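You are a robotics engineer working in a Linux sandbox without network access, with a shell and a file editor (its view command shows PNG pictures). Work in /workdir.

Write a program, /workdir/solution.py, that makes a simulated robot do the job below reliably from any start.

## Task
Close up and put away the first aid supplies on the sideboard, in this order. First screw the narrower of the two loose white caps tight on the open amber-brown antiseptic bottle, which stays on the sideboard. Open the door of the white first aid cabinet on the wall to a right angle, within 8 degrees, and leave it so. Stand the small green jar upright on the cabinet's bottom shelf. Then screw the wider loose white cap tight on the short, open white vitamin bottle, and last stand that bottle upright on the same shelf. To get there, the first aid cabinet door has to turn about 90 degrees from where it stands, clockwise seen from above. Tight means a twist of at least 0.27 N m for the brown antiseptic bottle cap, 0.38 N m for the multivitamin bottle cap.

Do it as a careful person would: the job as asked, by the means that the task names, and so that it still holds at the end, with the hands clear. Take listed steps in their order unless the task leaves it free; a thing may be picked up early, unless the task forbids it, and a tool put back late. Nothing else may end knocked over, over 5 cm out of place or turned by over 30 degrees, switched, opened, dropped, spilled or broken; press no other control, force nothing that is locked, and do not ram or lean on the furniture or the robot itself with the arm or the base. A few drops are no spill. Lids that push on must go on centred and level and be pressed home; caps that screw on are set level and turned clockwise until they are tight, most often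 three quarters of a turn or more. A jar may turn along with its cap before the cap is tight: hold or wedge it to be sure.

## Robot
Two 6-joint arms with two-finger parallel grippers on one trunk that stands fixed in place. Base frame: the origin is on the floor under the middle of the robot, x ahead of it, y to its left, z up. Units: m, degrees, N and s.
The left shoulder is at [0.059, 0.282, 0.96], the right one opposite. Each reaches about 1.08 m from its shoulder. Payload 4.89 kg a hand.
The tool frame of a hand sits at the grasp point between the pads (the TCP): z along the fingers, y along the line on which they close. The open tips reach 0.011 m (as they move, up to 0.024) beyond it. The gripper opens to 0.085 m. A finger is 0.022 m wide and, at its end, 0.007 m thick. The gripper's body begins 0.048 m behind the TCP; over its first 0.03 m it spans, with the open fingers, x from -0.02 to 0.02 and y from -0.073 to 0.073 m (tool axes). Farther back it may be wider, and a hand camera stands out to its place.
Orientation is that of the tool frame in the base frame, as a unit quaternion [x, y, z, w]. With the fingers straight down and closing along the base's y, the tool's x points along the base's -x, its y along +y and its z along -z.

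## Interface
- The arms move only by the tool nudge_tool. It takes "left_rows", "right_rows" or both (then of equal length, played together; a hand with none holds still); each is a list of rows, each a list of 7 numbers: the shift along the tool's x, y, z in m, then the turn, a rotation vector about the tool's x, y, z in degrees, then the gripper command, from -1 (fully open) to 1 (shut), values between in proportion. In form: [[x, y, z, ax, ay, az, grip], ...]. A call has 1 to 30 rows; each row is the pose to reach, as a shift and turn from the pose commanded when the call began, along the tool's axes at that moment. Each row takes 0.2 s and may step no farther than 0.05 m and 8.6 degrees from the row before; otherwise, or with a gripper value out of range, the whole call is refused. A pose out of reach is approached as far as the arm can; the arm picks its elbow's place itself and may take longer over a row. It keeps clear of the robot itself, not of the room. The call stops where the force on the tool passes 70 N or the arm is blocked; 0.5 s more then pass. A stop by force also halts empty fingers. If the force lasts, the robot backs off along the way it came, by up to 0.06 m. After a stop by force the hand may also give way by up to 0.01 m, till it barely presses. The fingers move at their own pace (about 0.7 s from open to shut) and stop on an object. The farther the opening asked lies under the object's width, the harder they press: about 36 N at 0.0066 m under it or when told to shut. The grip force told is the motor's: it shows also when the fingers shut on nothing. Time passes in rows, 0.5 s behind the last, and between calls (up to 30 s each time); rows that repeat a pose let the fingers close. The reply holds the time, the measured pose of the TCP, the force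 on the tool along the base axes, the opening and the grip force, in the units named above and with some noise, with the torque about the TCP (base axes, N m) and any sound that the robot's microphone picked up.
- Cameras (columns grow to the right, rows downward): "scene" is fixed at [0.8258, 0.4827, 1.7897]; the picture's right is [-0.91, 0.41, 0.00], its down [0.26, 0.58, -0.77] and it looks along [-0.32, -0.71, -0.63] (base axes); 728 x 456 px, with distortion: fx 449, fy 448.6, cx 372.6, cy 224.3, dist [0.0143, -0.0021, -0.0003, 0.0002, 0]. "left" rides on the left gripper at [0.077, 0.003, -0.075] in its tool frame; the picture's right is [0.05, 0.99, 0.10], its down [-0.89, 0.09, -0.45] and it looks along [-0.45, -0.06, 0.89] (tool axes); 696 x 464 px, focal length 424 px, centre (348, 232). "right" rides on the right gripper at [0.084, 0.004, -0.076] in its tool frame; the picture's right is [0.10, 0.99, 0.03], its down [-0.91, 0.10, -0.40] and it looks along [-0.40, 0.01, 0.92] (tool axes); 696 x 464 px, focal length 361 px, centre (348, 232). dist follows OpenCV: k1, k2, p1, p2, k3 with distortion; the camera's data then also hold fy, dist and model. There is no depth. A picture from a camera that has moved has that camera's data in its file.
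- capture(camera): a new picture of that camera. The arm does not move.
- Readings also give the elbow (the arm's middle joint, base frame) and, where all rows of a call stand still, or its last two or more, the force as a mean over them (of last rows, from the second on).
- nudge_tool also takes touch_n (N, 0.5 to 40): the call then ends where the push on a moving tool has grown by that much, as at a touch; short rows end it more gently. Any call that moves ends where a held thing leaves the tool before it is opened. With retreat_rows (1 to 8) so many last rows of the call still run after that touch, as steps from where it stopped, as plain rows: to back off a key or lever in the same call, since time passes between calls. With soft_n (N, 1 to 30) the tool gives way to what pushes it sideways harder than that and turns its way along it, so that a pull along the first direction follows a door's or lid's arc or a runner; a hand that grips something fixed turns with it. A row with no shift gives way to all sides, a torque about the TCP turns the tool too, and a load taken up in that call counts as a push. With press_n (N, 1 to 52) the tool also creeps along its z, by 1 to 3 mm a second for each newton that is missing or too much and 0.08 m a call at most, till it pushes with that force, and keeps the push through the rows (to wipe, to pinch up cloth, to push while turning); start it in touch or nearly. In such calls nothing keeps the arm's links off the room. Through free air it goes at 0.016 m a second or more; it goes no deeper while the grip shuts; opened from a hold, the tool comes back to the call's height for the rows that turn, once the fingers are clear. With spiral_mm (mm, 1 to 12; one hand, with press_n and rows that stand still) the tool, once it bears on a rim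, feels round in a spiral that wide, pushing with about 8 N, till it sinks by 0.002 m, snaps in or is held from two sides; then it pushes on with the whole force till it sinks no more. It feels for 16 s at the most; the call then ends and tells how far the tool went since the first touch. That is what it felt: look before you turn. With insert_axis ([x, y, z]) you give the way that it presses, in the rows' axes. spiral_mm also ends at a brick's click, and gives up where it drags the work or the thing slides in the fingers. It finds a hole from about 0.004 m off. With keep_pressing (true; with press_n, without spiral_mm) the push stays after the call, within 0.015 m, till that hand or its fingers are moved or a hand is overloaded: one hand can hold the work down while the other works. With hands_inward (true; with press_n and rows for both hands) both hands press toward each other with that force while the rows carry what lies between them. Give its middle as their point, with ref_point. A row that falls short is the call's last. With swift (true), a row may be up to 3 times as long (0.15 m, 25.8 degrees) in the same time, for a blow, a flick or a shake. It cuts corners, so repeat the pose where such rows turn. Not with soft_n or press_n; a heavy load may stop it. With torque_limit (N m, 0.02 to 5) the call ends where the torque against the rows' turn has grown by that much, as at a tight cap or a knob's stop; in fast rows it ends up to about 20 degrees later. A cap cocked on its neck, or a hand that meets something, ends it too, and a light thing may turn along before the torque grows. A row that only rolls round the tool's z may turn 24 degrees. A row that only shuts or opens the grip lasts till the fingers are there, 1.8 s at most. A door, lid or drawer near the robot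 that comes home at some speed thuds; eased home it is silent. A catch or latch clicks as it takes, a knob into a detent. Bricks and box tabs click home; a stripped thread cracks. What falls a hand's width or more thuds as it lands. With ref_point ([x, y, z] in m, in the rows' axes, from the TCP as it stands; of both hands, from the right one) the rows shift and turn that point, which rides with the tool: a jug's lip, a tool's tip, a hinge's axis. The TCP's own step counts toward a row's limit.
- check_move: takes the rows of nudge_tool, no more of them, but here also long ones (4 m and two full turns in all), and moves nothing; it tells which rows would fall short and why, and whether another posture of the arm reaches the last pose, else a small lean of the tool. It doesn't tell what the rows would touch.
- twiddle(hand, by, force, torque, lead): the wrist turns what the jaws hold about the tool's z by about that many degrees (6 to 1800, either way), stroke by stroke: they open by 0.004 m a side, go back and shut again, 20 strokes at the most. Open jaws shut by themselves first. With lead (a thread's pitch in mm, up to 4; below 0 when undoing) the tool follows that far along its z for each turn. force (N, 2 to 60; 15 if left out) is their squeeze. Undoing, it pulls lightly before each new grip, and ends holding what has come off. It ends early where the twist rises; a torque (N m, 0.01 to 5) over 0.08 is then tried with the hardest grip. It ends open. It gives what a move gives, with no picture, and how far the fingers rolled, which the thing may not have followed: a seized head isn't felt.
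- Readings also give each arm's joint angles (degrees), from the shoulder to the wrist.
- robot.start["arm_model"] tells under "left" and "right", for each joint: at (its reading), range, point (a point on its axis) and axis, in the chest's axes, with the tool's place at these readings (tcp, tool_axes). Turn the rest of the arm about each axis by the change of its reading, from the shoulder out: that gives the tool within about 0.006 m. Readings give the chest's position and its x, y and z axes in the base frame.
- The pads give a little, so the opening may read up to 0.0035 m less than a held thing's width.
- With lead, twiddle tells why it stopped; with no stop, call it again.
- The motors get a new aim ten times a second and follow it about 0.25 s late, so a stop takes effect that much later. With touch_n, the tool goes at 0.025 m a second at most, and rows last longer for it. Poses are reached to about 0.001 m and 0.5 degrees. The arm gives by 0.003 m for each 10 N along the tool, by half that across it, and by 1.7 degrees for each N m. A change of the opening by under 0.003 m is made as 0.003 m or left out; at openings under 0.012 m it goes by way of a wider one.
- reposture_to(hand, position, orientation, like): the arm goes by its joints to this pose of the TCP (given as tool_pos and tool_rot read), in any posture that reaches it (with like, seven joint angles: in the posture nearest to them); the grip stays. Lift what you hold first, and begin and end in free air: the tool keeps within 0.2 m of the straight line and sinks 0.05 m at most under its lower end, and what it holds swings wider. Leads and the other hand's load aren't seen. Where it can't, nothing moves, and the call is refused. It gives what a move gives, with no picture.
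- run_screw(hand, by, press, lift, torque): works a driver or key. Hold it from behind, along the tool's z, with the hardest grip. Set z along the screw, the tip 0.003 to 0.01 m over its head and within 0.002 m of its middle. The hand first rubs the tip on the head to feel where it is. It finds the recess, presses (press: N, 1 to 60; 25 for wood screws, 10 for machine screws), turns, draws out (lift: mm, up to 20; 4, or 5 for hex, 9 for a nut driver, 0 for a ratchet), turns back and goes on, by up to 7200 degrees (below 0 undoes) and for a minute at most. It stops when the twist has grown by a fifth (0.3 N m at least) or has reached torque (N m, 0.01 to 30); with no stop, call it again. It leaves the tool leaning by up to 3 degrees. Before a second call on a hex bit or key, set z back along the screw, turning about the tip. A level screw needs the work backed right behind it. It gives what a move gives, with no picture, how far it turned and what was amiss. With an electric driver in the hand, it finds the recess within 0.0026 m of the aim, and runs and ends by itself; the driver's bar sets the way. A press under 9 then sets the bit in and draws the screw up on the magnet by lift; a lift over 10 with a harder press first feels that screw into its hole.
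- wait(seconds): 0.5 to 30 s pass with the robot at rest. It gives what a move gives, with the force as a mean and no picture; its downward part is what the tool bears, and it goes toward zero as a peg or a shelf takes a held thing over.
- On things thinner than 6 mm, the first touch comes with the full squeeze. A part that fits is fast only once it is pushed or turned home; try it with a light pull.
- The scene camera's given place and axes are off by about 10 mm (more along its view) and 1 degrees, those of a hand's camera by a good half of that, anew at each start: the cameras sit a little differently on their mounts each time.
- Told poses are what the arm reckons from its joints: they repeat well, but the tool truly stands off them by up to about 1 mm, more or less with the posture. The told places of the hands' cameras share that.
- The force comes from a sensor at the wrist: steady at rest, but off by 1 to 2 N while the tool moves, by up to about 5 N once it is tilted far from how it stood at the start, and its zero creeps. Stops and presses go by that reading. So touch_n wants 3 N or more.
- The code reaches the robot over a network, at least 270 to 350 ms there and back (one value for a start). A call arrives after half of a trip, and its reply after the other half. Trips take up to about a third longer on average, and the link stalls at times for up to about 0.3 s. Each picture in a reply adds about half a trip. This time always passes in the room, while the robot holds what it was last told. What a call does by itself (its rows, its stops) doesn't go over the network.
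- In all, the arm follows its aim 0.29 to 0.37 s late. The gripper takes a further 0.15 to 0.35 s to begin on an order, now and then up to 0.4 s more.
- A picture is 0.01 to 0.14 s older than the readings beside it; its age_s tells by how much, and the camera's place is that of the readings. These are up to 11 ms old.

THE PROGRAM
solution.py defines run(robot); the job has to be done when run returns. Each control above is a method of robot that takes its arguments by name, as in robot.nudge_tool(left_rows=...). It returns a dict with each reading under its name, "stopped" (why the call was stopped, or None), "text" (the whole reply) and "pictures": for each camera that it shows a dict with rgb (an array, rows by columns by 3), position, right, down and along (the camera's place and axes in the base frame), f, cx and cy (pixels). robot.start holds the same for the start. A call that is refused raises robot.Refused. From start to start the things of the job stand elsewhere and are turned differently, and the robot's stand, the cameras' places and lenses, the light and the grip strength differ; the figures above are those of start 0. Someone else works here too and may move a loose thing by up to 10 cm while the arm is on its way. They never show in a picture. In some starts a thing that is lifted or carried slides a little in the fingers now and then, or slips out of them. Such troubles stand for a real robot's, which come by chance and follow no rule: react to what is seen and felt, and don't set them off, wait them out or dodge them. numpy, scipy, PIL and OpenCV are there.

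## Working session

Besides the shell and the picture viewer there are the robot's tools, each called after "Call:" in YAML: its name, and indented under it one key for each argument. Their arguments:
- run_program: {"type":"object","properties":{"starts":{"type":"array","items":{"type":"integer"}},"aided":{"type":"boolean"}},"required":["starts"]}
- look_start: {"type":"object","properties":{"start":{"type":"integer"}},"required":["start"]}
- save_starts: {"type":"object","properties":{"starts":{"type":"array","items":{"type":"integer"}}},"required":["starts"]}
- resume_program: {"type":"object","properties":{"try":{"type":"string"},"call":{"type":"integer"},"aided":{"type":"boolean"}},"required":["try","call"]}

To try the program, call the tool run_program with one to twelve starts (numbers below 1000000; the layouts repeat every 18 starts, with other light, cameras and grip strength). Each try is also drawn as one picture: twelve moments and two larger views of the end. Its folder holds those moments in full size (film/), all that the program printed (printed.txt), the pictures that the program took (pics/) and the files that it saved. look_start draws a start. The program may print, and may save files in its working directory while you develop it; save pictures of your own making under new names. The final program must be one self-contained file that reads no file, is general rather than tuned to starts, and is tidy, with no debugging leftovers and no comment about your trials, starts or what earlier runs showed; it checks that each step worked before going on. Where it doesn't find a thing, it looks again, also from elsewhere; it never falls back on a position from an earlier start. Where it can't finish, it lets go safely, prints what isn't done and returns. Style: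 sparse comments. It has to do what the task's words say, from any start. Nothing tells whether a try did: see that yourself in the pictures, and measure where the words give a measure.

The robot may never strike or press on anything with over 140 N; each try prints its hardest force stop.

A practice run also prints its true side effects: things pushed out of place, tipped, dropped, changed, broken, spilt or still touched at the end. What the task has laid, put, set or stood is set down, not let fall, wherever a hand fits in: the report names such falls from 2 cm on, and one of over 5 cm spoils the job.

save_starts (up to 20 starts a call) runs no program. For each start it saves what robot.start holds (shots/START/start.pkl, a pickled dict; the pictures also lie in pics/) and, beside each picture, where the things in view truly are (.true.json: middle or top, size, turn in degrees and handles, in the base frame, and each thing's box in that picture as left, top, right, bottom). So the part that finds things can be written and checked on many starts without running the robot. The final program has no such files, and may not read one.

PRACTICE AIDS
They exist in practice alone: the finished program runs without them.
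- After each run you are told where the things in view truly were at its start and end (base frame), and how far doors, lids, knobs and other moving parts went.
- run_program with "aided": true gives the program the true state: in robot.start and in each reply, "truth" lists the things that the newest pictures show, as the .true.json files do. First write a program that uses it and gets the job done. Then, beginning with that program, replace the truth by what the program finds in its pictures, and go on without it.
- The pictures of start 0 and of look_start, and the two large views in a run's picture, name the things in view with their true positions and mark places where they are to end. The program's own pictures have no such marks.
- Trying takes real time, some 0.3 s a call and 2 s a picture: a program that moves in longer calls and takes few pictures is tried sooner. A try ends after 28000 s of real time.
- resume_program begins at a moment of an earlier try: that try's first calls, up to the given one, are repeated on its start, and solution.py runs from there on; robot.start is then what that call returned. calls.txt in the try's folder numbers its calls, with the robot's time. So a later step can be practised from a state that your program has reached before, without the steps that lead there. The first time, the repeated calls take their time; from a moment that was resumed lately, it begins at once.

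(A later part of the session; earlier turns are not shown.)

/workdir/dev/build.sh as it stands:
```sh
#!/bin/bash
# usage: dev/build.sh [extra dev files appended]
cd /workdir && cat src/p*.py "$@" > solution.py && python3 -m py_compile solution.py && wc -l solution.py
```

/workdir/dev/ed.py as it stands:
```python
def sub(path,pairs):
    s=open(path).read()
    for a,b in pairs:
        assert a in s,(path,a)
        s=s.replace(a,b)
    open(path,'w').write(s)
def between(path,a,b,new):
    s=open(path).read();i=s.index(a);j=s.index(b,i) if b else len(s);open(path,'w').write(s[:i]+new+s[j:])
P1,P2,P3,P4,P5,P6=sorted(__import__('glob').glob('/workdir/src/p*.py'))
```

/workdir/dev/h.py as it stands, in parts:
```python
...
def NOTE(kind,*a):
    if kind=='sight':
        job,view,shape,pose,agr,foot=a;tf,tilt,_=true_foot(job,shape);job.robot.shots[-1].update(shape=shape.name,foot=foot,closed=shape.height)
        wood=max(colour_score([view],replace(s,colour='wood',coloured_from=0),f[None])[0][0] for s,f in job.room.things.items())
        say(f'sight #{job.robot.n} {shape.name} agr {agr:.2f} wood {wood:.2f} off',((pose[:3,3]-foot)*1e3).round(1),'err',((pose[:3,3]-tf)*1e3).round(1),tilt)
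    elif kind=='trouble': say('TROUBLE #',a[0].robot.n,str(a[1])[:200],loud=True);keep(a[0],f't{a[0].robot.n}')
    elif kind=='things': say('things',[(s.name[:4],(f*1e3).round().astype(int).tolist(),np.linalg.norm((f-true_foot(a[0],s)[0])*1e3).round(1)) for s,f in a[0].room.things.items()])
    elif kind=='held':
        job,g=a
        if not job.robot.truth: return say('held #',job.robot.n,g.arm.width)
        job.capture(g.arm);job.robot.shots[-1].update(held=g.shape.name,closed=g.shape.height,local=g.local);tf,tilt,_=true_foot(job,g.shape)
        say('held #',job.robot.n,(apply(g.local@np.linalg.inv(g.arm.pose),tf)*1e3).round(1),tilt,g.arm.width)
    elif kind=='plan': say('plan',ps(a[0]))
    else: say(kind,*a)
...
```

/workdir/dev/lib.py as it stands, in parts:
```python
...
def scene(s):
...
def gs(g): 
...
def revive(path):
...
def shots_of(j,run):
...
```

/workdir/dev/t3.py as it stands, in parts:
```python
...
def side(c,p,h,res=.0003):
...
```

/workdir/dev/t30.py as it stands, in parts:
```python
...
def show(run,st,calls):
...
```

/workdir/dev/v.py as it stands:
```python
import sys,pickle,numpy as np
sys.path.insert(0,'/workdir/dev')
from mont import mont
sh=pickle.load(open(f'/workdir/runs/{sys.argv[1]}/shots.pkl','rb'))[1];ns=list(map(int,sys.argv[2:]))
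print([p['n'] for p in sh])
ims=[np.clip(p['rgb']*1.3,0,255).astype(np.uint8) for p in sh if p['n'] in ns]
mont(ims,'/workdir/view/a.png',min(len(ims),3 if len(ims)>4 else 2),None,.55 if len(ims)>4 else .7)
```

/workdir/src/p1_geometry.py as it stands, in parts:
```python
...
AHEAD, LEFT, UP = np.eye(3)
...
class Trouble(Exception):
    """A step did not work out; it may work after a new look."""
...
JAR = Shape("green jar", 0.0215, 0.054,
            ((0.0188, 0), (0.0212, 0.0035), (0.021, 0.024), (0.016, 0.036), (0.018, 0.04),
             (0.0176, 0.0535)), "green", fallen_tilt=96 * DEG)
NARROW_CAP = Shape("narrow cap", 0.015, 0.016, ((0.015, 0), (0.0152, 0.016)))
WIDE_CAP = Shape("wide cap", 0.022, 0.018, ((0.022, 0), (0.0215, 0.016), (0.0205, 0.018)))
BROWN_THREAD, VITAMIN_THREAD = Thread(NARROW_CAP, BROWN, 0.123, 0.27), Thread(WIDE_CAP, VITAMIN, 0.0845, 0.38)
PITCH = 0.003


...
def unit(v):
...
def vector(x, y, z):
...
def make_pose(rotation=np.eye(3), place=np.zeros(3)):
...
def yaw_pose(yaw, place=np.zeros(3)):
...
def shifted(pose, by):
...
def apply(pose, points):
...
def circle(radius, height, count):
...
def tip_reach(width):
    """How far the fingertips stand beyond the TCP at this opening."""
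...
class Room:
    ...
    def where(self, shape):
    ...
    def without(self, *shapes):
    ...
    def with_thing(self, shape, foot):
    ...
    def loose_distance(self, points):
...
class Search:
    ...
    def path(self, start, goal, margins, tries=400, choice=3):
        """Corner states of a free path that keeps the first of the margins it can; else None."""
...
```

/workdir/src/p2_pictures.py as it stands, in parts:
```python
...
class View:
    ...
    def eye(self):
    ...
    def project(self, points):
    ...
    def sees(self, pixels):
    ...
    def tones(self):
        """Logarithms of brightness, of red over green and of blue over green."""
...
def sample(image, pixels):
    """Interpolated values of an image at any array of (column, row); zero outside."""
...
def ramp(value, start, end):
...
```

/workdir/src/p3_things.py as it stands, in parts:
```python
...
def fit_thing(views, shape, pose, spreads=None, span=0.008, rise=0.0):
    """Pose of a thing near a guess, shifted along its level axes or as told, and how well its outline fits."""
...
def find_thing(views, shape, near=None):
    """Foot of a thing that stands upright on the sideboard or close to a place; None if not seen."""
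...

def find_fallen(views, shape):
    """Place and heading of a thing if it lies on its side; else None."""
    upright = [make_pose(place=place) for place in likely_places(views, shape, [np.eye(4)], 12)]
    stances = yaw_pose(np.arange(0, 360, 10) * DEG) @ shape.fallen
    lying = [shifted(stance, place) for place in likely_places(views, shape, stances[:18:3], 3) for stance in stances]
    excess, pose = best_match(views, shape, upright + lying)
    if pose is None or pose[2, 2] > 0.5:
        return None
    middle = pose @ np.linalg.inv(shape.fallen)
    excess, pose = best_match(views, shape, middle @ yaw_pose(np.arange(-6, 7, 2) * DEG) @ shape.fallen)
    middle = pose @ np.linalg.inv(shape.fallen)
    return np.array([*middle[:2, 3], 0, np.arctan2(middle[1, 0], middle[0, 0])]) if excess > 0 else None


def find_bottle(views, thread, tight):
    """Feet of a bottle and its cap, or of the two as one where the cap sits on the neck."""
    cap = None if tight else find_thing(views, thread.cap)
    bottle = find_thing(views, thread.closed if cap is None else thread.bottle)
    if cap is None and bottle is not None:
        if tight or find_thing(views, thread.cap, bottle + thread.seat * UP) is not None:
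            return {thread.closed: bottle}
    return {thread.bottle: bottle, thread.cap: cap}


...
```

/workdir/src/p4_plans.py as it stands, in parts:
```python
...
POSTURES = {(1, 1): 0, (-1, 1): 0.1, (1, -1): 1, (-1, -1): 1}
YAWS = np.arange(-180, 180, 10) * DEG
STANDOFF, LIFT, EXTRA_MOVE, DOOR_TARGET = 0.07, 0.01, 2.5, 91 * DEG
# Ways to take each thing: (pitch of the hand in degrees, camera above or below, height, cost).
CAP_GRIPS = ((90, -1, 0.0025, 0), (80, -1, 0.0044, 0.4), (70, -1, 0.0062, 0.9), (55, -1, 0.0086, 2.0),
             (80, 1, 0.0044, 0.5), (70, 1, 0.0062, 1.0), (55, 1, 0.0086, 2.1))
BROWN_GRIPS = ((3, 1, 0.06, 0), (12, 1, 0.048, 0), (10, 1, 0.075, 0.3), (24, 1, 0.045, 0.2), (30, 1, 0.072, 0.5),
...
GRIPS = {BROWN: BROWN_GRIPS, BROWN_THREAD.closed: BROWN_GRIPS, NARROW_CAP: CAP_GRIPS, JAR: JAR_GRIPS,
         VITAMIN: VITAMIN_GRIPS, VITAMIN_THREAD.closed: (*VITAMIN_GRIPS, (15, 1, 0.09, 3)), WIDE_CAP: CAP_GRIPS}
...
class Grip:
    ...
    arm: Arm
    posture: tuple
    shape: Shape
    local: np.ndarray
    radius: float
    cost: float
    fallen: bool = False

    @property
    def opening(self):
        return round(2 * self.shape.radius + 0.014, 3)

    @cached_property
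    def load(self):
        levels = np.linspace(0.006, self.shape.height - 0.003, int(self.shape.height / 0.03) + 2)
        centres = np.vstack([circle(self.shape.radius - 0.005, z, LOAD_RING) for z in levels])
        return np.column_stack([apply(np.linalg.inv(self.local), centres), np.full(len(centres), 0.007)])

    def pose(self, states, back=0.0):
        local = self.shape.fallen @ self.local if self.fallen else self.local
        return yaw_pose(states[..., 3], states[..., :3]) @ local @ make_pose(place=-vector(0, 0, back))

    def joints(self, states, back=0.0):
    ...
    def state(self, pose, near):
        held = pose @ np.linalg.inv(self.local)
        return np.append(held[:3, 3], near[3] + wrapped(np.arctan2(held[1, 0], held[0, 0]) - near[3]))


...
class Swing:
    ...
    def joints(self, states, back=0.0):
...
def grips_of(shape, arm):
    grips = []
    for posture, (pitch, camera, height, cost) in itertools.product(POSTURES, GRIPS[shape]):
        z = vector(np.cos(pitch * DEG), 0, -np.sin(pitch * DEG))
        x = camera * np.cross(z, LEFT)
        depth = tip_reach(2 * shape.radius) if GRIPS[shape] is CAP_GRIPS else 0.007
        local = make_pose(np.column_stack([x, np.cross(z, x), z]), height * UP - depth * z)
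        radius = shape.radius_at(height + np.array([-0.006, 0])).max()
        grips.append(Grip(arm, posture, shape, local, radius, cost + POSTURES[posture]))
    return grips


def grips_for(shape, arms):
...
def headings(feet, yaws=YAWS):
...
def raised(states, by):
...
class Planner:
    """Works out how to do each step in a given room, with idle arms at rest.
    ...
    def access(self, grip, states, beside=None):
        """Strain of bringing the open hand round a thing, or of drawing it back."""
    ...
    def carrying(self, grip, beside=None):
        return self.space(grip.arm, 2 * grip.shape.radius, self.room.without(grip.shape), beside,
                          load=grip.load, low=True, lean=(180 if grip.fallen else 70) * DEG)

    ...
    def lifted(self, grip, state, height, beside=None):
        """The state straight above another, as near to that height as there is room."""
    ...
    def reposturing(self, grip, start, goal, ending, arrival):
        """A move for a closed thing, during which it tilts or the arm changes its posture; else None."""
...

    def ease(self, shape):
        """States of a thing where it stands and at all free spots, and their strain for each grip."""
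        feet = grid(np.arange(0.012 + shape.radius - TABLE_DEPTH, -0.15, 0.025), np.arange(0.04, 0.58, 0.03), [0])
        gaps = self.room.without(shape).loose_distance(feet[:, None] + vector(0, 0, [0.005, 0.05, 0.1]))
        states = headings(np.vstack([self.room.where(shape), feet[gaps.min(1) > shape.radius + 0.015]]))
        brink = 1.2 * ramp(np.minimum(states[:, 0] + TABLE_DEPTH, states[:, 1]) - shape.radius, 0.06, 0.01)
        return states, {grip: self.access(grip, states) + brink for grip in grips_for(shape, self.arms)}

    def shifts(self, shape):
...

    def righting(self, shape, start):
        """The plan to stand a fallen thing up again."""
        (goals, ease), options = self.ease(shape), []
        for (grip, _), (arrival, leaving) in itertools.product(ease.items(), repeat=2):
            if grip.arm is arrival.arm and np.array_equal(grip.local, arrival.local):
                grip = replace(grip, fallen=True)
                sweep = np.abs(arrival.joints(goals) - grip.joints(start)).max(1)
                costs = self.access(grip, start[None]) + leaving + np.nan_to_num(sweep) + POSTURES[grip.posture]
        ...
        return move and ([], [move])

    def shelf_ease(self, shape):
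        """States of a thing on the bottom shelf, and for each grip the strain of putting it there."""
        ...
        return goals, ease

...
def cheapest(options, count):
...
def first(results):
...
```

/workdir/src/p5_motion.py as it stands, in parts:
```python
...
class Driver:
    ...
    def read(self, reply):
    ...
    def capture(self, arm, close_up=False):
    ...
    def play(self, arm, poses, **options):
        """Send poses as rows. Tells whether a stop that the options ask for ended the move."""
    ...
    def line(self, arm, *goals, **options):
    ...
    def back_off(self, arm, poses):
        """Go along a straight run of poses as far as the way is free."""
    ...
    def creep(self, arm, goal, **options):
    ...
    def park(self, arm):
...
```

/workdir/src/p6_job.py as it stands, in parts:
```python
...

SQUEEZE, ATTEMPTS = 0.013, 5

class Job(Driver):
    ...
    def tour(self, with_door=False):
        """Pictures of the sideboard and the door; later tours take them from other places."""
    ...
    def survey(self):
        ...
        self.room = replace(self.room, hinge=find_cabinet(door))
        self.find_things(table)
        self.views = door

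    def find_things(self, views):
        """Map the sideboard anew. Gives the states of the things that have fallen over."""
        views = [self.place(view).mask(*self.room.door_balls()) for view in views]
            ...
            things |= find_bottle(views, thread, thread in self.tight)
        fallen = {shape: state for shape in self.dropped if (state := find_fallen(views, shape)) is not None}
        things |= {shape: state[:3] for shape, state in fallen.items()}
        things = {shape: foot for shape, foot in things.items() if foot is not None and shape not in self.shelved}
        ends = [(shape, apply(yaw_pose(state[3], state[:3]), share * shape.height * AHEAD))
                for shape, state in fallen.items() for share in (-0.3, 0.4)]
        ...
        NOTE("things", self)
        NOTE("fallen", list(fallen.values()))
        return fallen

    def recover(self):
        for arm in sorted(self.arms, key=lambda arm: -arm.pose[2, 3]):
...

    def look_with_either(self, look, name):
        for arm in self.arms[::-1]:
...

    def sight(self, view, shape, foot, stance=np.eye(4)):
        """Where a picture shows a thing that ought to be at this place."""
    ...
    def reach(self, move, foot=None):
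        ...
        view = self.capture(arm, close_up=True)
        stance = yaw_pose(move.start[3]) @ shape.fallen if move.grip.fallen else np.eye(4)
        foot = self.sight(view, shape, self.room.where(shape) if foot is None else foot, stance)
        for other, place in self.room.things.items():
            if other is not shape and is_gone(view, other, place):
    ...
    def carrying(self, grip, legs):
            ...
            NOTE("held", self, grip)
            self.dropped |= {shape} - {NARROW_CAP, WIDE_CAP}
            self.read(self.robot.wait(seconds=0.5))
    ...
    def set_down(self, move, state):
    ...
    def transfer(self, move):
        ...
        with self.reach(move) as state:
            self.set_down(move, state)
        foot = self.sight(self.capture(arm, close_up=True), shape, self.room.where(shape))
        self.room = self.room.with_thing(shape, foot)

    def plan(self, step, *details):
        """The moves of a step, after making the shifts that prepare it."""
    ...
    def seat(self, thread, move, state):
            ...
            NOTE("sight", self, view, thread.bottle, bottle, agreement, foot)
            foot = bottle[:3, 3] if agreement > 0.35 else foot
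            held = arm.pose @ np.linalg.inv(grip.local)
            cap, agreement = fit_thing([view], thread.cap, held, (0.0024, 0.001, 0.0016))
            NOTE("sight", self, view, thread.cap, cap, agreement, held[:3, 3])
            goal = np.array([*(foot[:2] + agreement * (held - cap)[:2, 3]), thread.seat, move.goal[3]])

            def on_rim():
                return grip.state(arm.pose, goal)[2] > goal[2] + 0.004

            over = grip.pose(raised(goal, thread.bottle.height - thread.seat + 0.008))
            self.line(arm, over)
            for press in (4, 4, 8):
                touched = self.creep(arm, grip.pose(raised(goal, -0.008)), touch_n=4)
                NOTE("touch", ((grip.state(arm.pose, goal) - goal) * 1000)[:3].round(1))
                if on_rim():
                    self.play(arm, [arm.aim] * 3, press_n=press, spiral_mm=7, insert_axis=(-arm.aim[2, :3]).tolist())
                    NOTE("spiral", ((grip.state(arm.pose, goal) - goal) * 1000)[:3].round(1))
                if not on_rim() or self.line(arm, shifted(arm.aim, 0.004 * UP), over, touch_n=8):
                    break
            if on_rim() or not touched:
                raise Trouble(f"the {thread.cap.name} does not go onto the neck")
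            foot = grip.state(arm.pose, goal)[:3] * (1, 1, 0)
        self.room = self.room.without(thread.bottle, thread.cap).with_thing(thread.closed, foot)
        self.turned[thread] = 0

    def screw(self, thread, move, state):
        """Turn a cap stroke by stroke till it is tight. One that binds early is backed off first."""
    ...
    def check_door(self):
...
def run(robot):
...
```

```bash
cd /workdir && cat > dev/t51.py <<'EOF'
from lib import *
from multiprocessing import Pool
def measure(v,sh,pose):
    rings=np.stack([circle(s*sh.radius,sh.height,24) for s in (.15,.3,.45,.6,.72,.88)])
    px=v.project(apply(pose,rings));facing=unit(v.eye-pose[:3,3])@pose[:3,2]
    if not v.sees(px).all() or facing<.4: return None
    L=sample(v.tones[...,0],px)
    return L[:5].std(),np.median(L[5])-np.percentile(L[:5],15),facing,np.linalg.norm(v.eye-pose[:3,3])
def one(run):
    j=revive(run+'/k0.pkl');out=[];S=shots_of(j,run)
    for sh in (NARROW_CAP,WIDE_CAP):
        tours=[([v for n,v in S.items()][:10],j.room.things[sh],0)]
        if run.endswith('427') and sh is NARROW_CAP: tours+=[([v for n,v in S.items() if a<n<a+18],vector(-.212,.228,0),1) for a in (50,107,164,218)]
        for vs,foot,up in tours:
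            pose,_=fit_thing(vs,sh,make_pose(place=foot));M=[m for v in vs if (m:=measure(v,sh,pose))]
            out.append((sh.name,'tour',up,*np.median(M,0)[:2],len(M)))
        for n,v in S.items():
            if v.p.get('shape')==sh.name and v.p['foot'][2]<.01:
                pose,_=fit_thing([v],sh,make_pose(place=v.p['foot']));m=measure(v,sh,pose)
                out.append((sh.name,'close',int(run.endswith('427') and n>50),*(m[:2] if m else (-1,-1)),1))
    return out
if __name__=='__main__':
    runs=[r for r in sorted(os.listdir('/workdir/runs')) if r[:3] in sys.argv[1:] and os.path.exists(f'/workdir/runs/{r}/shots.pkl')]
    X=sum(Pool(2).map(one,runs),[])
    for key in sorted({x[:3] for x in X}):
        Y=np.array([x[3:] for x in X if x[:3]==key]);print(key,len(Y),'std',np.percentile(Y[:,0],(0,50,100)).round(3),'rim',np.percentile(Y[:,1],(0,50,100)).round(2),'n',Y[:,2].min())
EOF
cd dev && OMP_NUM_THREADS=1 python3 t51.py 030 043 044
```

```text
('narrow cap', 'close', 0) 31 std [0.013 0.024 0.122] rim [-0.    0.02  0.26] n 1.0
('narrow cap', 'close', 1) 4 std [0.155 0.529 0.556] rim [0.56 1.47 1.55] n 1.0
('narrow cap', 'tour', 0) 30 std [0.008 0.011 0.016] rim [-0.04 -0.02 -0.  ] n 6.0
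('narrow cap', 'tour', 1) 4 std [0.077 0.145 0.165] rim [0.5  0.57 0.66] n 5.0
('wide cap', 'close', 0) 29 std [0.001 0.042 0.207] rim [-0.2  -0.01  0.42] n 1.0
('wide cap', 'tour', 0) 30 std [0.007 0.012 0.027] rim [-0.07 -0.04 -0.  ] n 4.0
```

```bash
cd /workdir && python3 - <<'EOF'
import glob,re
rows=[]
for f in sorted(glob.glob('runs/04[34]*/log.txt')+glob.glob('runs/030*/log.txt')):
    L=open(f).read().splitlines()
    for i,l in enumerate(L):
        if l.startswith('touch') and L[i-1].startswith('sight'):
            m=re.search(r'(\w+) bottle agr ([\d.]+).*off \[([^\]]*)\]',L[i-2]);o=[float(x) for x in m[3].split()]
            s=re.search(r'spiral \[([^\]]*)\]',' '.join(L[i+1:i+3]));s=[float(x) for x in s[1].split()] if s else [0,0,0]
            rows.append((m[1][:4],float(m[2]),o[:2],s,f[5:17]))
import numpy as np
for k in('anti','vita'):
    R=[r for r in rows if r[0]==k];print(k,len(R),'offs',np.sort([np.hypot(*r[2]) for r in R]).round(1)[-8:]);
    for r in R:
        if r[1]<.5 or np.hypot(*r[2])>4.5: print('  ',r)
EOF
```

```text
anti 34 offs [ 2.3  2.5  2.6  2.7  3.3  3.9  5.4 10.4]
   ('anti', 0.42, [-3.2, -2.2], [2.5, 0.8, 1.6], '030_start319')
   ('anti', 0.47, [2.3, -1.1], [0, 0, 0], '030_start330')
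   ('anti', 0.43, [3.3, -0.2], [0, 0, 0], '043_start396')
   ('anti', 0.64, [4.4, 3.2], [0, 0, 0], '044_start420')
   ('anti', 0.39, [9.0, 5.3], [-5.8, -0.2, 9.9], '044_start426')
   ('anti', 0.49, [1.0, 1.0], [-7.0, 1.2, 9.5], '044_start427')
   ('anti', 0.49, [2.0, 1.0], [1.4, 5.8, 9.6], '044_start427')
   ('anti', 0.35, [1.3, 1.2], [2.4, 1.2, 0.4], '044_start429')
   ('anti', 0.46, [-0.5, 0.2], [0, 0, 0], '044_start430')
vita 29 offs [4.8 4.9 5.1 5.2 5.3 5.7 5.9 6.3]
   ('vita', 0.72, [3.5, -3.8], [0, 0, 0], '030_start330')
   ('vita', 0.57, [5.7, 0.5], [-4.0, -1.1, -0.7], '030_start349')
   ('vita', 0.61, [-5.8, -2.5], [-5.1, -1.8, 10.5], '030_start352')
   ('vita', 0.38, [2.1, -3.2], [2.5, -1.3, -1.3], '043_start402')
   ('vita', 0.47, [4.1, -2.5], [0, 0, 0], '043_start406')
   ('vita', 0.83, [5.2, -2.8], [-0.7, 2.0, -2.8], '044_start420')
   ('vita', 0.52, [5.3, -0.2], [0, 0, 0], '044_start423')
   ('vita', 0.63, [4.4, -2.5], [0, 0, 0], '044_start429')
   ('vita', 0.68, [4.4, -2.2], [0, 0, 0], '044_start431')
```

```bash
cd /workdir/dev && python3 - <<'EOF'
from ed import *
sub(P3,[("""def find_fallen(views, shape):
""","""def hollowness(views, cap, pose):
    \"\"\"Above zero where the views show a cap's open end in place of its top, below zero for the closed one.\"\"\"
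    rings = apply(pose, np.stack([circle(share * cap.radius, cap.height, 24) for share in (0.88, 0.7, 0.55, 0.4, 0.2)]))
    lights = [sample(view.tones[..., 0], view.project(rings)) for view in views
              if unit(view.eye - pose[:3, 3]) @ pose[:3, 2] > 0.3 and view.sees(view.project(rings)).all()]
    return np.median([np.median(rim) - np.percentile(inside, 15) - 0.1 for rim, *inside in lights] or 0)


def find_fallen(views, shape):
"""),
("""    middle = pose @ np.linalg.inv(shape.fallen)
    return np.array""","""    middle = pose @ np.linalg.inv(shape.fallen)
    if shape in CAPS:
        middle = min(middle, middle @ yaw_pose(np.pi), key=lambda way: hollowness(views, shape, way @ shape.fallen))
    return np.array"""),
("""    if cap is None and bottle is not None:
        if tight or find_thing(views, thread.cap, bottle + thread.seat * UP) is not None:
            return {thread.closed: bottle}
    return {thread.bottle: bottle, thread.cap: cap}
""","""    seated = tight or (cap is None and bottle is not None
                       and find_thing(views, thread.cap, bottle + thread.seat * UP) is not None)
    return {thread.closed: bottle} if seated else {thread.bottle: bottle, thread.cap: cap}
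""")])
sub(P1,[("PITCH = 0.003\n","CAPS, PITCH = (NARROW_CAP, WIDE_CAP), 0.003\n")])
sub(P4,[("(55, -1, 0.0086, 2.0),\n             (80, 1, 0.0044, 0.5), (70, 1, 0.0062, 1.0), (55, 1, 0.0086, 2.1))",
"(55, -1, 0.0086, 2.0),\n             (80, 1, 0.0044, 0.5), (70, 1, 0.0062, 1.0), (55, 1, 0.0086, 2.1), (45, 1, 0.0103, 4), (45, -1, 0.0103, 4))"),
("""    def pose(self, states, back=0.0):
        local = self.shape.fallen @ self.local if self.fallen else self.local
        return yaw_pose(states[..., 3], states[..., :3]) @ local @ make_pose""","""    @property
    def stance(self):
        return self.shape.fallen if self.fallen else np.eye(4)

    def pose(self, states, back=0.0):
        return yaw_pose(states[..., 3], states[..., :3]) @ self.stance @ self.local @ make_pose"""),
("held = pose @ np.linalg.inv(self.local)","held = pose @ np.linalg.inv(self.stance @ self.local)"),
("""        depth = tip_reach(2 * shape.radius) if GRIPS[shape] is CAP_GRIPS else 0.007
        local = make_pose(np.column_stack([x, np.cross(z, x), z]), height * UP - depth * z)
""","""        behind = tip_reach(2 * shape.radius) * z - 0.008 * z[0] ** 2 * AHEAD if shape in CAPS else 0.007 * z
        local = make_pose(np.column_stack([x, np.cross(z, x), z]), height * UP - behind)
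"""),
("lean=(180 if grip.fallen else 70)","lean=(180 if grip.fallen or grip.shape in CAPS else 70)"),
("""    def ease(self, shape):
""","""    def ease(self, shape, fallen=False):
"""),
("""        return states, {grip: self.access(grip, states) + brink for grip in grips_for(shape, self.arms)}
""","""        grips = [replace(grip, fallen=True) if fallen else grip for grip in grips_for(shape, self.arms)]
        return states, {grip: self.access(grip, states) + brink for grip in grips}
""")])
between(P4,"    def righting(","    def shelf_ease(",'''    def tipping(self, shape, lying):
        """The plan to stand up a thing that lies in this state; with None, to lay an upturned one on its side."""
        (goals, ease), options = self.ease(shape, lying is None), []
        if lying is None:
            onward = np.roll(np.min(list(ease.values()), 0).reshape(-1, len(YAWS)), len(YAWS) // 2, 1).ravel()
            starts = headings(self.room.where(shape))
        else:
            starts, onward = lying[None], 0
        for (arrival, leaving), posture in itertools.product(ease.items(), POSTURES):
            grip = replace(arrival, posture=posture, fallen=not arrival.fallen)
            sweep = np.nan_to_num(cdist(arrival.joints(goals), grip.joints(starts), "chebyshev"))
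            costs = self.access(grip, starts) + (leaving + onward)[:, None] + sweep + 2 * cdist(goals[:, :3], starts[:, :3])
            goal, start = np.unravel_index(costs.argmin(), costs.shape)
            cost = costs.min() + POSTURES[posture] + (posture != arrival.posture)
            options.append((cost, grip, starts[start], goals[goal], arrival))
        high = min(2.5 * shape.height, 0.08)
        move = first(self.reposturing(grip, start, goal, [self.lifted(arrival, goal, high), raised(goal, LIFT)], arrival)
                     for _, grip, start, goal, arrival in cheapest(options, 12))
        return move and ([], [move])

''')
sub(P6,[("""        self.find_things(table)
        self.views = door
""","""        self.views = door
        if self.find_things(table):
            self.recover()
"""),
('''Gives the states of the things that have fallen over."""''','''Gives the states of the things that lie on their side, None for upturned caps."""'''),
("""        fallen = {shape: state for shape in self.dropped if (state := find_fallen(views, shape)) is not None}
        things |= {shape: state[:3] for shape, state in fallen.items()}
        things = {shape: foot for shape, foot in things.items() if foot is not None and shape not in self.shelved}
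""","""        things = {shape: foot for shape, foot in things.items() if shape not in self.shelved}
        doubtful = [shape for shape, foot in things.items() if foot is None or shape in self.dropped]
        fallen = {shape: state for shape in doubtful if (state := find_fallen(views, shape)) is not None}
        things = {shape: foot for shape, foot in things.items() if foot is not None}
        upturned = {cap: None for cap in CAPS if cap in things and hollowness(views, cap, make_pose(place=things[cap])) > 0}
        things |= {shape: state[:3] for shape, state in fallen.items()}
"""),
("""        NOTE("fallen", list(fallen.values()))
        return fallen
""","""        NOTE("fallen", list((upturned | fallen).values()))
        return upturned | fallen
"""),
("""        stance = yaw_pose(move.start[3]) @ shape.fallen if move.grip.fallen else np.eye(4)
        foot = self.sight(view, shape, self.room.where(shape) if foot is None else foot, stance)
""","""        foot = self.sight(view, shape, self.room.where(shape) if foot is None else foot, move.grip.stance_in(move.start))
"""),
("self.dropped |= {shape} - {NARROW_CAP, WIDE_CAP}","self.dropped.add(shape)"),
("""            self.set_down(move, state)
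        foot = self.sight(self.capture(arm, close_up=True), shape, self.room.where(shape))
""","""            stance = (move.arrival or move.grip).stance_in(self.set_down(move, state))
        foot = self.sight(self.capture(arm, close_up=True), shape, self.room.where(shape), stance)
""")])
sub(P4,[("""    @property
    def stance(self):
        return self.shape.fallen if self.fallen else np.eye(4)
""","""    @property
    def stance(self):
        return self.shape.fallen if self.fallen else np.eye(4)

    def stance_in(self, state):
        return yaw_pose(state[3] * self.fallen) @ self.stance
""")])
between(P6,"    def recover(self):","    def look_with_either",'''    def clear_hands(self):
        for arm in sorted(self.arms, key=lambda arm: -arm.pose[2, 3]):
            if arm.pose[2, 3] < 0.18:
                self.back_off(arm, shifted(arm.aim, vector(0, 0, np.linspace(0, 0.2 - arm.pose[2, 3], 12))))
        for arm in self.arms * 2:
            with suppress(NoWay):
                self.park(arm)

    def recover(self):
        """Look again, and right whatever has fallen over, a quarter turn at a time."""
        for _ in range(ATTEMPTS):
            self.clear_hands()
            self.check_door()
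            fallen = self.find_things(self.tour()[0])
            if not fallen:
                return
            self.dropped.update(fallen)
            with suppress(Trouble):
                self.transfer(*self.plan(Planner.tipping, *fallen.popitem()))
        raise Trouble("something that has fallen over cannot be stood up")

''')
between(P6,"            foot = bottle[:3, 3] if agreement > 0.35","        self.room = self.room.without(thread.bottle, thread.cap)",'''            held = arm.pose @ np.linalg.inv(grip.local)
            cap, certainty = fit_thing([view], thread.cap, held, (0.0024, 0.001, 0.0016))
            NOTE("sight", self, view, thread.cap, cap, certainty, held[:3, 3])

            def over_neck(trust):
                """The bottle is where the other hand has it or, with full trust, where the picture shows it."""
                x, y, _ = foot + trust * (bottle[:3, 3] - foot) + certainty * (held - cap)[:3, 3]
                return grip.pose(np.array([x, y, thread.bottle.height + 0.008, move.goal[3]]))

            def proud():
                return grip.state(arm.pose, move.goal)[2] - thread.seat

            self.line(arm, over_neck(ramp(agreement, 0.25, 0.55)))
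            for press, next_trust in ((4, 0), (4, 1), (4, 0.5), (8, 0.5)):
                touched = self.creep(arm, shifted(arm.aim, -(proud() + 0.008) * UP), touch_n=4)
                NOTE("touch", ((grip.state(arm.pose, move.goal)[:3] - foot - thread.seat * UP) * 1000).round(1))
                if proud() > ON_RIM:
                    self.play(arm, [arm.aim] * 3, press_n=press, spiral_mm=7, insert_axis=(-arm.aim[2, :3]).tolist())
                    NOTE("spiral", ((grip.state(arm.pose, move.goal)[:3] - foot - thread.seat * UP) * 1000).round(1))
                if proud() < ON_RIM or self.line(arm, shifted(arm.aim, 0.004 * UP), over_neck(next_trust), touch_n=8):
                    break
            if proud() > ON_RIM or not touched:
                raise Trouble(f"the {thread.cap.name} does not go onto the neck")
            foot = grip.state(arm.pose, move.goal)[:3] * (1, 1, 0)
''')
sub(P6,[("SQUEEZE, ATTEMPTS = 0.013, 5","SQUEEZE, ON_RIM, ATTEMPTS = 0.013, 0.004, 5")])
EOF
cd .. ; grep -n -B7 -A6 "TROUBLE # 321" runs/044_start420/log.txt | cut -c1-200; grep -n -B4 -A3 "TROUBLE # 195" runs/044_start420/log.txt | cut -c1-200
cat > dev/t52.py <<'EOF'
from lib import *
from multiprocessing import Pool
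def one(s):
    A,room=scene(s);out=[];rng=np.random.default_rng(s)
    for cap,door in ((NARROW_CAP,0),(WIDE_CAP,DOOR_TARGET)):
        r=replace(room,door=door);r=r.without(JAR) if door else r
        while True:
            f=vector(rng.uniform(-.38,-.15),rng.uniform(.1,.45),0)
            if r.without(cap).loose_distance(f+.01*UP)>cap.radius+.005: break
        r=r.with_thing(cap,f);t=time.process_time();p=Planner(A,r).tipping(cap,None);txt=f'{f[:2].round(2)} '
        if p:
            m=p[1][0];txt+=f'{gs(m.grip)}{"" if m.arrival.posture==m.grip.posture else "*"} n{len(m.change)}';p=Planner(A,r.with_thing(cap,m.goal[:3])).tipping(cap,m.goal+(0,0,0,np.pi))
            if p: m=p[1][0];txt+=f' > {gs(m.grip)}{"" if m.arrival.posture==m.grip.posture else "*"} n{len(m.change)}'
        out.append(txt+('' if p else ' NONE')+f' {time.process_time()-t:.0f}s')
    return f'{s} '+' | '.join(out)
if __name__=='__main__':
    for l in Pool(2).map(one,range(18)): print(l)
EOF
cd dev; OMP_NUM_THREADS=1 python3 t52.py
```

```text
76-kept k7 call 299 t 1246
77-plan l(1, 1) p28- lean32 y-30>6 [-0.09 0.26] d0.34
78-sight #305 vitamin bottle agr 0.62 wood 0.00 off [ 1.3 -1.7 -0.3] err [nan nan nan] None
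79-held # 307 0.048
80-held # 315 0.0475
81-lower [ 0.9 -0.1 -6.9]
82-sight #321 vitamin bottle agr 0.49 wood 0.00 off [-8.2 -2. -0.3] err [nan nan nan] None
83:TROUBLE # 321 the vitamin bottle is not where it should be
84-kept t321 call 321 t 1350
85-angle 92.0 [-0.76 -0.06 0.51]
86-things [('anti', [-108, 191, 0], np.float64(nan)), ('gree', [-95, 165, 330], np.float64(nan)), ('vita', [-89, 255, 330], np.float64(nan))]
87-fallen []
88-sight #357 vitamin bottle agr 0.73 wood 0.00 off [-9.9 0.1 0.9] err [nan nan nan] None
89-kept k8 call 357 t 1518
44-held # 155 0.0355
45-TROUBLE # 168 the green jar has slipped
46-kept t168 call 168 t 643
47-angle 92.0 [-0.76 -0.06 0.51]
48:TROUBLE # 195 the left arm finds no free way
49-kept t195 call 195 t 789
50-angle 92.0 [-0.76 -0.06 0.51]
51-things [('gree', [-211, 184, 0], np.float64(nan)), ('anti', [-109, 191, 0], np.float64(nan)), ('vita', [-377, 214, 0], np.float64(nan)), ('wide', [-296, 142, 0], np.float64(nan))]
0 [-0.23  0.19] r(1, 1) p55- n5 > r(1, 1) p45+ n5 16s | [-0.19  0.42] r(1, 1) p45+ n5 > l(1, 1) p45+ n5 20s
1 [-0.26  0.43] r(1, 1) p80- n5 > r(1, 1) p45- n3 15s | [-0.31  0.25] l(1, 1) p45+ n6 > r(1, 1) p70- n5 15s
2 [-0.19  0.13] r(1, 1) p55- n5 > r(1, 1) p45- n6 17s | [-0.32  0.33] r(1, 1) p55- n6 > l(1, 1) p55- n4 17s
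3 [-0.2  0.3] r(1, 1) p55- n4 > l(1, 1) p45- n5 18s | [-0.27  0.16] r(1, 1) p70- n4 > r(1, 1) p45+ n3 16s
4 [-0.16  0.13] r(1, 1) p55- n5 > r(1, 1) p45+ n4 15s | [-0.24  0.23] r(1, 1) p55- n4 > l(1, 1) p45+ n8 16s
5 [-0.19  0.38] r(1, 1) p80- n6 > r(1, 1) p45+ n5 21s | [-0.26  0.2 ] r(1, 1) p70- n5 > l(1, 1) p55- n10 23s
6 [-0.26  0.22] l(1, 1) p45- n7 > l(1, 1) p45- n6 25s | [-0.3   0.23]  NONE 6s
7 [-0.24  0.41] r(1, 1) p80- n8 > r(1, 1) p45+ n6 21s | [-0.31  0.41] r(1, 1) p70- n3 > l(1, 1) p45+ n6 17s
8 [-0.18  0.24] r(1, 1) p55- n3 > l(1, 1) p45+ n4 17s | [-0.28  0.23] r(1, 1) p70- n4 > l(1, 1) p45+ n8 17s
9 [-0.18  0.2 ] r(1, 1) p70- n6 > l(1, 1) p45- n3 18s | [-0.24  0.37] r(1, 1) p55- n4 > l(1, 1) p45+ n5 18s
10 [-0.16  0.17] l(1, 1) p45+ n5 > l(1, 1) p55- n6 16s | [-0.26  0.15] r(1, 1) p45+ n5 > l(1, 1) p55- n4 12s
11 [-0.35  0.27] r(1, 1) p45+ n6 > l(1, 1) p55- n4 20s | [-0.24  0.11] r(1, 1) p70- n4 > l(1, 1) p45+ n6 21s
12 [-0.23  0.14] r(1, 1) p45+ n4 > r(1, 1) p45+ n6 17s | [-0.38  0.29] r(1, 1) p55- n4 > r(1, 1) p55- n4 17s
13 [-0.19  0.19] r(1, 1) p45+ n4 > r(1, 1) p55- n3 15s | [-0.36  0.43] r(1, 1) p55- n3 > r(1, 1) p45+ n4 14s
14 [-0.19  0.23] r(1, 1) p45+ n6 > r(1, 1) p55- n4 18s | [-0.22  0.4 ] r(1, 1) p55- n3 > l(1, 1) p45+ n7 18s
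15 [-0.22  0.39] r(1, 1) p70- n4 > r(1, 1) p45+ n7 17s | [-0.25  0.15] r(1, 1) p70- n5 > r(1, 1) p45+ n5 16s
16 [-0.25  0.25] r(1, 1) p45+ n4 > r(1, 1) p45- n5 19s | [-0.36  0.22] l(1, 1) p45+ n7 > r(1, 1) p55- n4 18s
17 [-0.19  0.16] r(1, 1) p45+ n4 > r(1, 1) p45+ n7 19s | [-0.25  0.23] r(1, 1) p80- n4 > r(1, 1) p45- n4 18s
```

```bash
cd /workdir/dev && python3 - <<'EOF'
from ed import *
sub(P4,[("""            cost = costs.min() + POSTURES[posture] + (posture != arrival.posture)
""","""            lopsided = abs((grip.stance - arrival.stance)[2] @ grip.local[:, 2])
            cost = costs.min() + 3 * lopsided + POSTURES[posture] + (posture != arrival.posture)
""")])
EOF
./mk.sh 044_start427/t46.pkl 1 2 'j.dropped.add(NARROW_CAP);j.recover();keep(j,"r")'
```

```text
2193 solution.py
```

Call:
resume_program:
  try: "044_start427"
  call: 46

```text
start 427: the program ran to its end; ended at 673 s after 140 calls; force stops 0; side effects: none; picture: runs/045_start427/film.png
truly, at the start (base frame, m): brown antiseptic bottle middle [0.818, 0.018, 0.871], turned -98.0 degrees; first aid cabinet door middle [0.851, -0.1, 1.354], turned to 0.0 degrees (shut 0.0, open 105.0); green balm jar middle [0.723, 0.023, 0.83], turned 100.0 degrees; multivitamin bottle middle [0.636, -0.104, 0.853], turned -142.0 degrees
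truly, at the end (base frame, m): brown antiseptic bottle middle [0.819, 0.016, 0.871], turned -98.0 degrees; first aid cabinet door middle [0.851, -0.1, 1.354], turned to 0.0 degrees (shut 0.0, open 105.0); green balm jar middle [0.723, 0.023, 0.83], turned 100.0 degrees; multivitamin bottle middle [0.636, -0.104, 0.853], turned -142.0 degrees; brown antiseptic bottle cap middle [0.819, 0.016, 0.932], turned 74.0 degrees; balm jar lid middle [0.723, 0.023, 0.852], turned 100.0 degrees; tumbler middle [0.771, 0.18, 0.851], turned -54.0 degrees; surface cleaner bottle trigger middle [0.945, 0.071, 0.985], turned to -0.0 degrees (shut 0.0, open 20.0); surface cleaner bottle middle [0.951, 0.041, 0.917], turned -79.0 degrees; water bottle middle [0.945, 0.17, 0.911], turned -117.0 degrees; lid middle [0.945, 0.17, 1.015], turned -117.0 degrees; lid middle [0.941, -0.13, 0.934], turned -113.0 degrees; medicine bottle middle [0.941, -0.13, 0.873], turned -113.0 degrees; multivitamin bottle cap middle [0.694, -0.185, 0.814], turned 47.0 degrees; top sideboard drawer middle [0.744, 0.358, 0.635], slid to 0.0 (shut 0.0, open 0.308)
truly, parts that move: first aid cabinet door turns from 0 (shut) to 105 (open) degrees: 0 at the start, 0 to 0 on the way, 0 at the end; kitchen scale tare button slides from 0 (shut) to 2 (open) mm: -0 at the start, -0 to -0 on the way, -0 at the end; surface cleaner bottle trigger turns from 0 (shut) to 20 (open) degrees: -0 at the start, -0 to -0 on the way, -0 at the end; right sideboard door turns from 0 (shut) to 108 (open) degrees: 0 at the start, 0 to 0 on the way, 0 at the end; top sideboard drawer slides from 0 (shut) to 308 (open) mm: 0 at the start, 0 to 0 on the way, 0 at the end
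DONE 2 cpu 89
```

```bash
cd /workdir && sed -i 's/np.linalg.norm((f-true_foot(a\[0\],s)\[0\])\*1e3).round(1))/)/' dev/h.py; grep -v "^held" runs/045_start427/log.txt | sed 's/, np.float64(nan)//g; s/err \[nan nan nan\] None//' | cut -c1-170 | head -24; python3 dev/v.py 045_start427 $(grep -o "sight #[0-9]* narrow" runs/045_start427/log.txt | grep -o "[0-9]*" | head -4) >/dev/null
```

```text
things [('gree', [-276, 362, 0]), ('anti', [-330, 401, 0]), ('narr', [-212, 228, 0]), ('vita', [-355, 231, 0]), ('wide', [-291, 154, 0])]
fallen [None]
plan r(1, 1) p45+ lean89 y60>100 [-0.19 0.16] d0.07
sight #22 narrow cap agr 0.86 wood 0.10 off [-1.3 -0.2 0. ] 
lower [ 0.7 0.4 -0.5]
sight #32 narrow cap agr 0.81 wood 0.03 off [ 5.1 -6.7 15. ] 
things [('gree', [-276, 363, 0]), ('anti', [-330, 401, 0]), ('vita', [-355, 231, 0]), ('wide', [-291, 154, 0]), ('narr', [-185, 161, 0])]
fallen [array([-0.1852, 0.1608, 0. , -1.3963])]
plan r(1, 1) p45+ lean90 y-80>-20 [-0.17 0.1 ] d0.06
sight #54 narrow cap agr 0.85 wood 0.00 off [-2.1 10.6 15. ] 
lower [ 0.3 -0.1 -0.1]
sight #64 narrow cap agr 0.86 wood 0.00 off [-0.8 1.9 0. ] 
things [('gree', [-276, 362, 0]), ('anti', [-330, 401, 0]), ('narr', [-166, 101, 0]), ('vita', [-355, 231, 0]), ('wide', [-292, 154, 0])]
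fallen []
kept r call 83 t 459
plan l(1, 1) p28- y-50>-50 [-0.33 0.4 ] d0.00 | r(1, 1) p80- y20>70 [-0.33 0.4 ] d0.34 | r(1, 1) p90- y-170>-290 [-0.33 0.4 ] d0.00
sight #87 antiseptic bottle agr 0.74 wood 0.01 off [-1.3 -0.3 0.5] 
sight #92 narrow cap agr 0.86 wood 0.00 off [-0.1 -0.8 0. ] 
sight #97 antiseptic bottle agr 0.62 wood 0.02 off [1.8 2.8 0. ] 
sight #97 narrow cap agr 0.73 wood 0.02 off [ 0.9 1.4 -1.6] 
touch [1.5 2.1 8.8]
spiral [-0.7 2.1 -0.3]
sight #104 narrow cap agr 0.86 wood 0.06 off [0.5 1. 0. ] 
tight 451 0.1189 0.82
```

View /workdir/view/a.png

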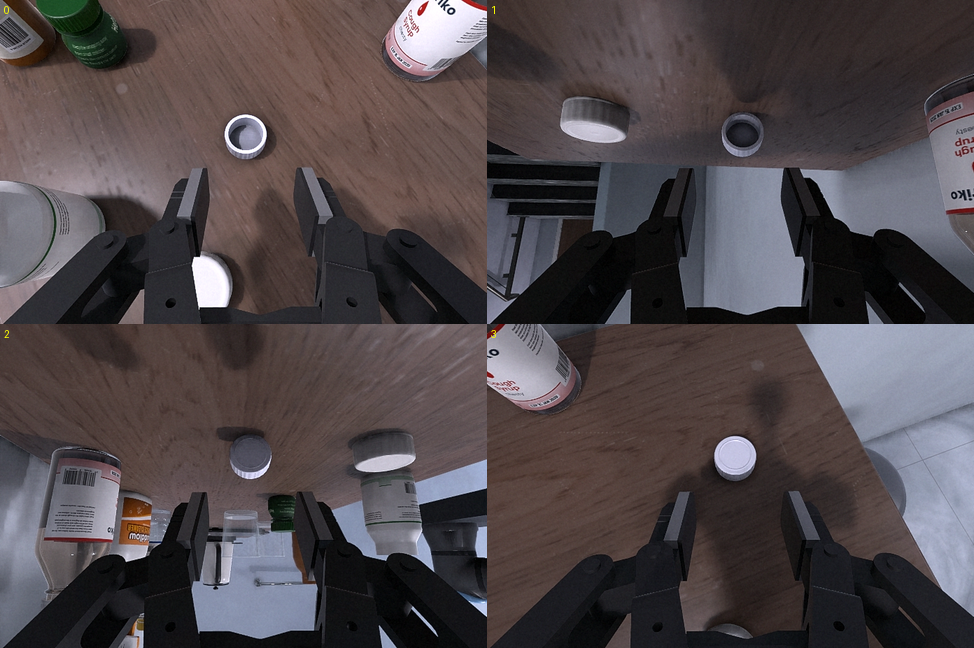

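```bash
cd /workdir && grep "kept k6" runs/044_start415/log.txt runs/044_start431/log.txt; dev/mk.sh 044_start415/k6.pkl 7 7 'm,=j.plan(Planner.tipping,WIDE_CAP,None);j.transfer(m);j.clear_hands();j.transfer(*j.plan(Planner.tipping,WIDE_CAP,m.goal+(0,0,0,np.pi)));j.dropped.add(WIDE_CAP);j.recover();keep(j,"r")'
```

```text
runs/044_start415/log.txt:kept k6 call 118 t 419
runs/044_start431/log.txt:kept k6 call 126 t 444
2193 solution.py
```

Call:
resume_program:
  try: "044_start415"
  call: 118

```text
start 415: the program ran to its end; ended at 1345 s after 243 calls; force stops 0; side effects: none; picture: runs/046_start415/film.png
truly, at the start (base frame, m): brown antiseptic bottle middle [0.873, -0.108, 0.872], turned 160.0 degrees; first aid cabinet door middle [0.874, -0.007, 1.355], turned to 0.0 degrees (shut 0.0, open 105.0); green balm jar middle [0.714, 0.15, 0.831], turned 96.0 degrees; multivitamin bottle middle [0.645, 0.087, 0.854], turned -95.0 degrees
truly, at the end (base frame, m): brown antiseptic bottle middle [0.874, -0.108, 0.872], turned 152.0 degrees; first aid cabinet door middle [0.696, 0.18, 1.355], turned to 91.4 degrees (shut 0.0, open 105.0); multivitamin bottle middle [0.689, 0.065, 0.854], turned -97.0 degrees; multivitamin bottle cap middle [0.689, 0.065, 0.896], turned 169.0 degrees; teaspoon middle [0.691, 0.261, 0.813], turned -143.0 degrees; brown antiseptic bottle cap middle [0.874, -0.108, 0.933], turned -58.0 degrees; lid middle [0.94, -0.001, 0.935], turned -137.0 degrees; medicine bottle middle [0.94, -0.001, 0.874], turned -137.0 degrees; surface cleaner bottle middle [0.945, 0.181, 0.918], turned -168.0 degrees; tumbler middle [0.836, 0.322, 0.852], turned -51.0 degrees; surface cleaner bottle trigger middle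 [0.975, 0.187, 0.986], turned to -0.0 degrees (shut 0.0, open 20.0); box of plasters middle [0.953, 0.098, 1.19], turned -92.0 degrees; lid middle [0.942, 0.308, 1.016], turned -60.0 degrees; tumbler middle [0.771, 0.446, 0.852], turned -132.0 degrees; water bottle middle [0.942, 0.308, 0.912], turned -60.0 degrees; top sideboard drawer middle [0.766, 0.451, 0.636], slid to 0.0 (shut 0.0, open 0.308)
truly, parts that move: first aid cabinet door turns from 0 (shut) to 105 (open) degrees: 0 at the start, 0 to 91.9 on the way, 91.4 at the end; kitchen scale tare button slides from 0 (shut) to 2 (open) mm: -0 at the start, -0 to -0 on the way, -0 at the end; surface cleaner bottle trigger turns from 0 (shut) to 20 (open) degrees: -0 at the start, -0 to -0 on the way, -0 at the end; right sideboard door turns from 0 (shut) to 108 (open) degrees: 0 at the start, 0 to 0 on the way, 0 at the end; second socket switch turns from -7 (shut) to 7 (open) degrees: 7 at the start, 7 to 7 on the way, 7 at the end; socket switch turns from -7 (shut) to 7 (open) degrees: -7 at the start, -7 to -7 on the way, -7 at the end; top sideboard drawer slides from 0 (shut) to 308 (open) mm: 0 at the start, 0 to 0 on the way, 0 at the end
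# 64 nudge_tool {'the left forearm leant on something, up to 4 N': ''}
DONE 7 cpu 169
```

```bash
cd /workdir && grep -v "^held" runs/046_start415/log.txt | sed "s/err \[nan nan nan\] None//; s/^things.*\(('wide[^)]*)\).*/things \1/" | cut -c1-150 | head -48; cd dev; python3 - <<'EOF'
from t30 import *
show('046_start415','r',range(58,68))
EOF
```

```text
plan r(1, 1) p45+ lean90 y50>130 [-0.33 0.16] d0.03
sight #2 wide cap agr 0.86 wood 0.08 off [-1.1 -0.5 0. ] 
lower [-0.1 0.2 -0.4]
sight #12 wide cap agr 0.85 wood 0.10 off [ 5.9 -5.5 22. ] 
plan r(1, 1) p45+ lean89 y310>-30 [-0.33 0.16] d0.00
sight #16 wide cap agr 0.45 wood 0.00 off [-1.6 4.6 22. ] 
lower [-0.1 0.1 1.4]
sight #26 wide cap agr 0.84 wood 0.09 off [ 1.6 -1. 0. ] 
angle 92.4 [-0.75 -0.05 0.5 ]
things ('wide', [-330, 159, 0])
fallen [None]
plan l(1, 1) p45- lean90 y50>130 [-0.33 0.16] d0.00
sight #52 wide cap agr 0.80 wood 0.04 off [-3.6 -1.9 0. ] 
lower [0.5 0.5 0. ]
sight #62 wide cap agr 0.82 wood 0.20 off [ 7.5 -5.3 22. ] 
# 64 nudge_tool {'the left forearm leant on something, up to 4 N': ''}
angle 91.8 [-0.75 -0.05 0.5 ]
things ('wide', [-328, 162, 0])
fallen [array([-0.3284, 0.1625, 0. , 2.3038])]
plan l(1, 1) p45+ lean92 y132>50 [-0.33 0.16] d0.00
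sight #90 wide cap agr 0.85 wood 0.07 off [ 0.9 -2. 22. ] 
lower [-0.4 0.2 6.2]
sight #100 wide cap agr 0.86 wood 0.08 off [2.5 2.6 0. ] 
angle 91.8 [-0.75 -0.05 0.5 ]
things ('wide', [-326, 164, 0])
fallen [None]
plan l(1, 1) p45+ lean91 y50>130 [-0.33 0.16] d0.00
sight #127 wide cap agr 0.71 wood 0.01 off [-0.3 1.2 0. ] 
lower [-0.1 -0.6 -3. ]
sight #137 wide cap agr 0.82 wood 0.04 off [-1.7 -1.2 22. ] 
angle 92.0 [-0.75 -0.05 0.5 ]
things ('wide', [-328, 163, 0])
fallen [array([-0.3278, 0.1632, 0. , -0.8029])]
plan r(1, 1) p45+ lean89 y-46>-40 [-0.33 0.16] d0.00
sight #164 wide cap agr 0.64 wood 0.08 off [-5.2 4.4 22. ] 
lower [0.2 0. 1.8]
sight #174 wide cap agr 0.86 wood 0.02 off [-0.1 -1.3 0. ] 
angle 91.6 [-0.75 -0.05 0.5 ]
things ('wide', [-326, 162, 0])
fallen []
kept r call 197 t 1188
plan l(-1, 1) p8+ y-40>-40 [-0.33 0.31] d0.05 | r(1, 1) p90- y-180>-180 [-0.33 0.31] d0.15 | r(1, 1) p90- y20>-100 [-0.33 0.31] d0.00
sight #202 vitamin bottle agr 0.85 wood 0.02 off [ 0.4 -0.7 0. ] 
lower [0.5 0.2 0.8]
sight #211 wide cap agr 0.76 wood 0.00 off [-0.9 -0.1 0. ] 
sight #216 vitamin bottle agr 0.58 wood 0.83 off [0.5 0.6 0. ] 
sight #216 wide cap agr 0.62 wood 0.83 off [-0.7 0.1 -1.7] 
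touch [ 1.7 0.8 12. ]
046_start415 door 91.60000000000008
58 nudge_tool left 7 [ 22.  43. 100. 184.  69. 157.] [-0.342  0.173  0.043] [-0.001] None
59 nudge_tool left 13 [ 22.  44. 100. 185.  69. 157.] [-0.341  0.173  0.033] [-0.002] stopped in row 11 (l
60 nudge_tool left 1 [ 22.  44. 100. 185.  69. 157.] [-0.341  0.173  0.033] [0.005] None
61 nudge_tool left 8 [ 20.  35. 108. 183.  67. 155.] [-0.373  0.21   0.083] [0.022] None
63 nudge_tool left 9 [ 20.  26. 106. 172.  67. 155.] [-0.373  0.21   0.168] [0.008] None
64 nudge_tool left 25 [ 25.  13. 110. 170.  70. 115.] [-0.452  0.179  0.271] [0.035] None
65 nudge_tool left 24 [ 30. -45. 100.  55.  90.  -0.] [-0.929  0.456  0.437] [0.071] None
66 nudge_tool right 24 [ 36. -39. 143. 196. 106. -94.] [-0.711  0.059  0.498] [0.071] None
```

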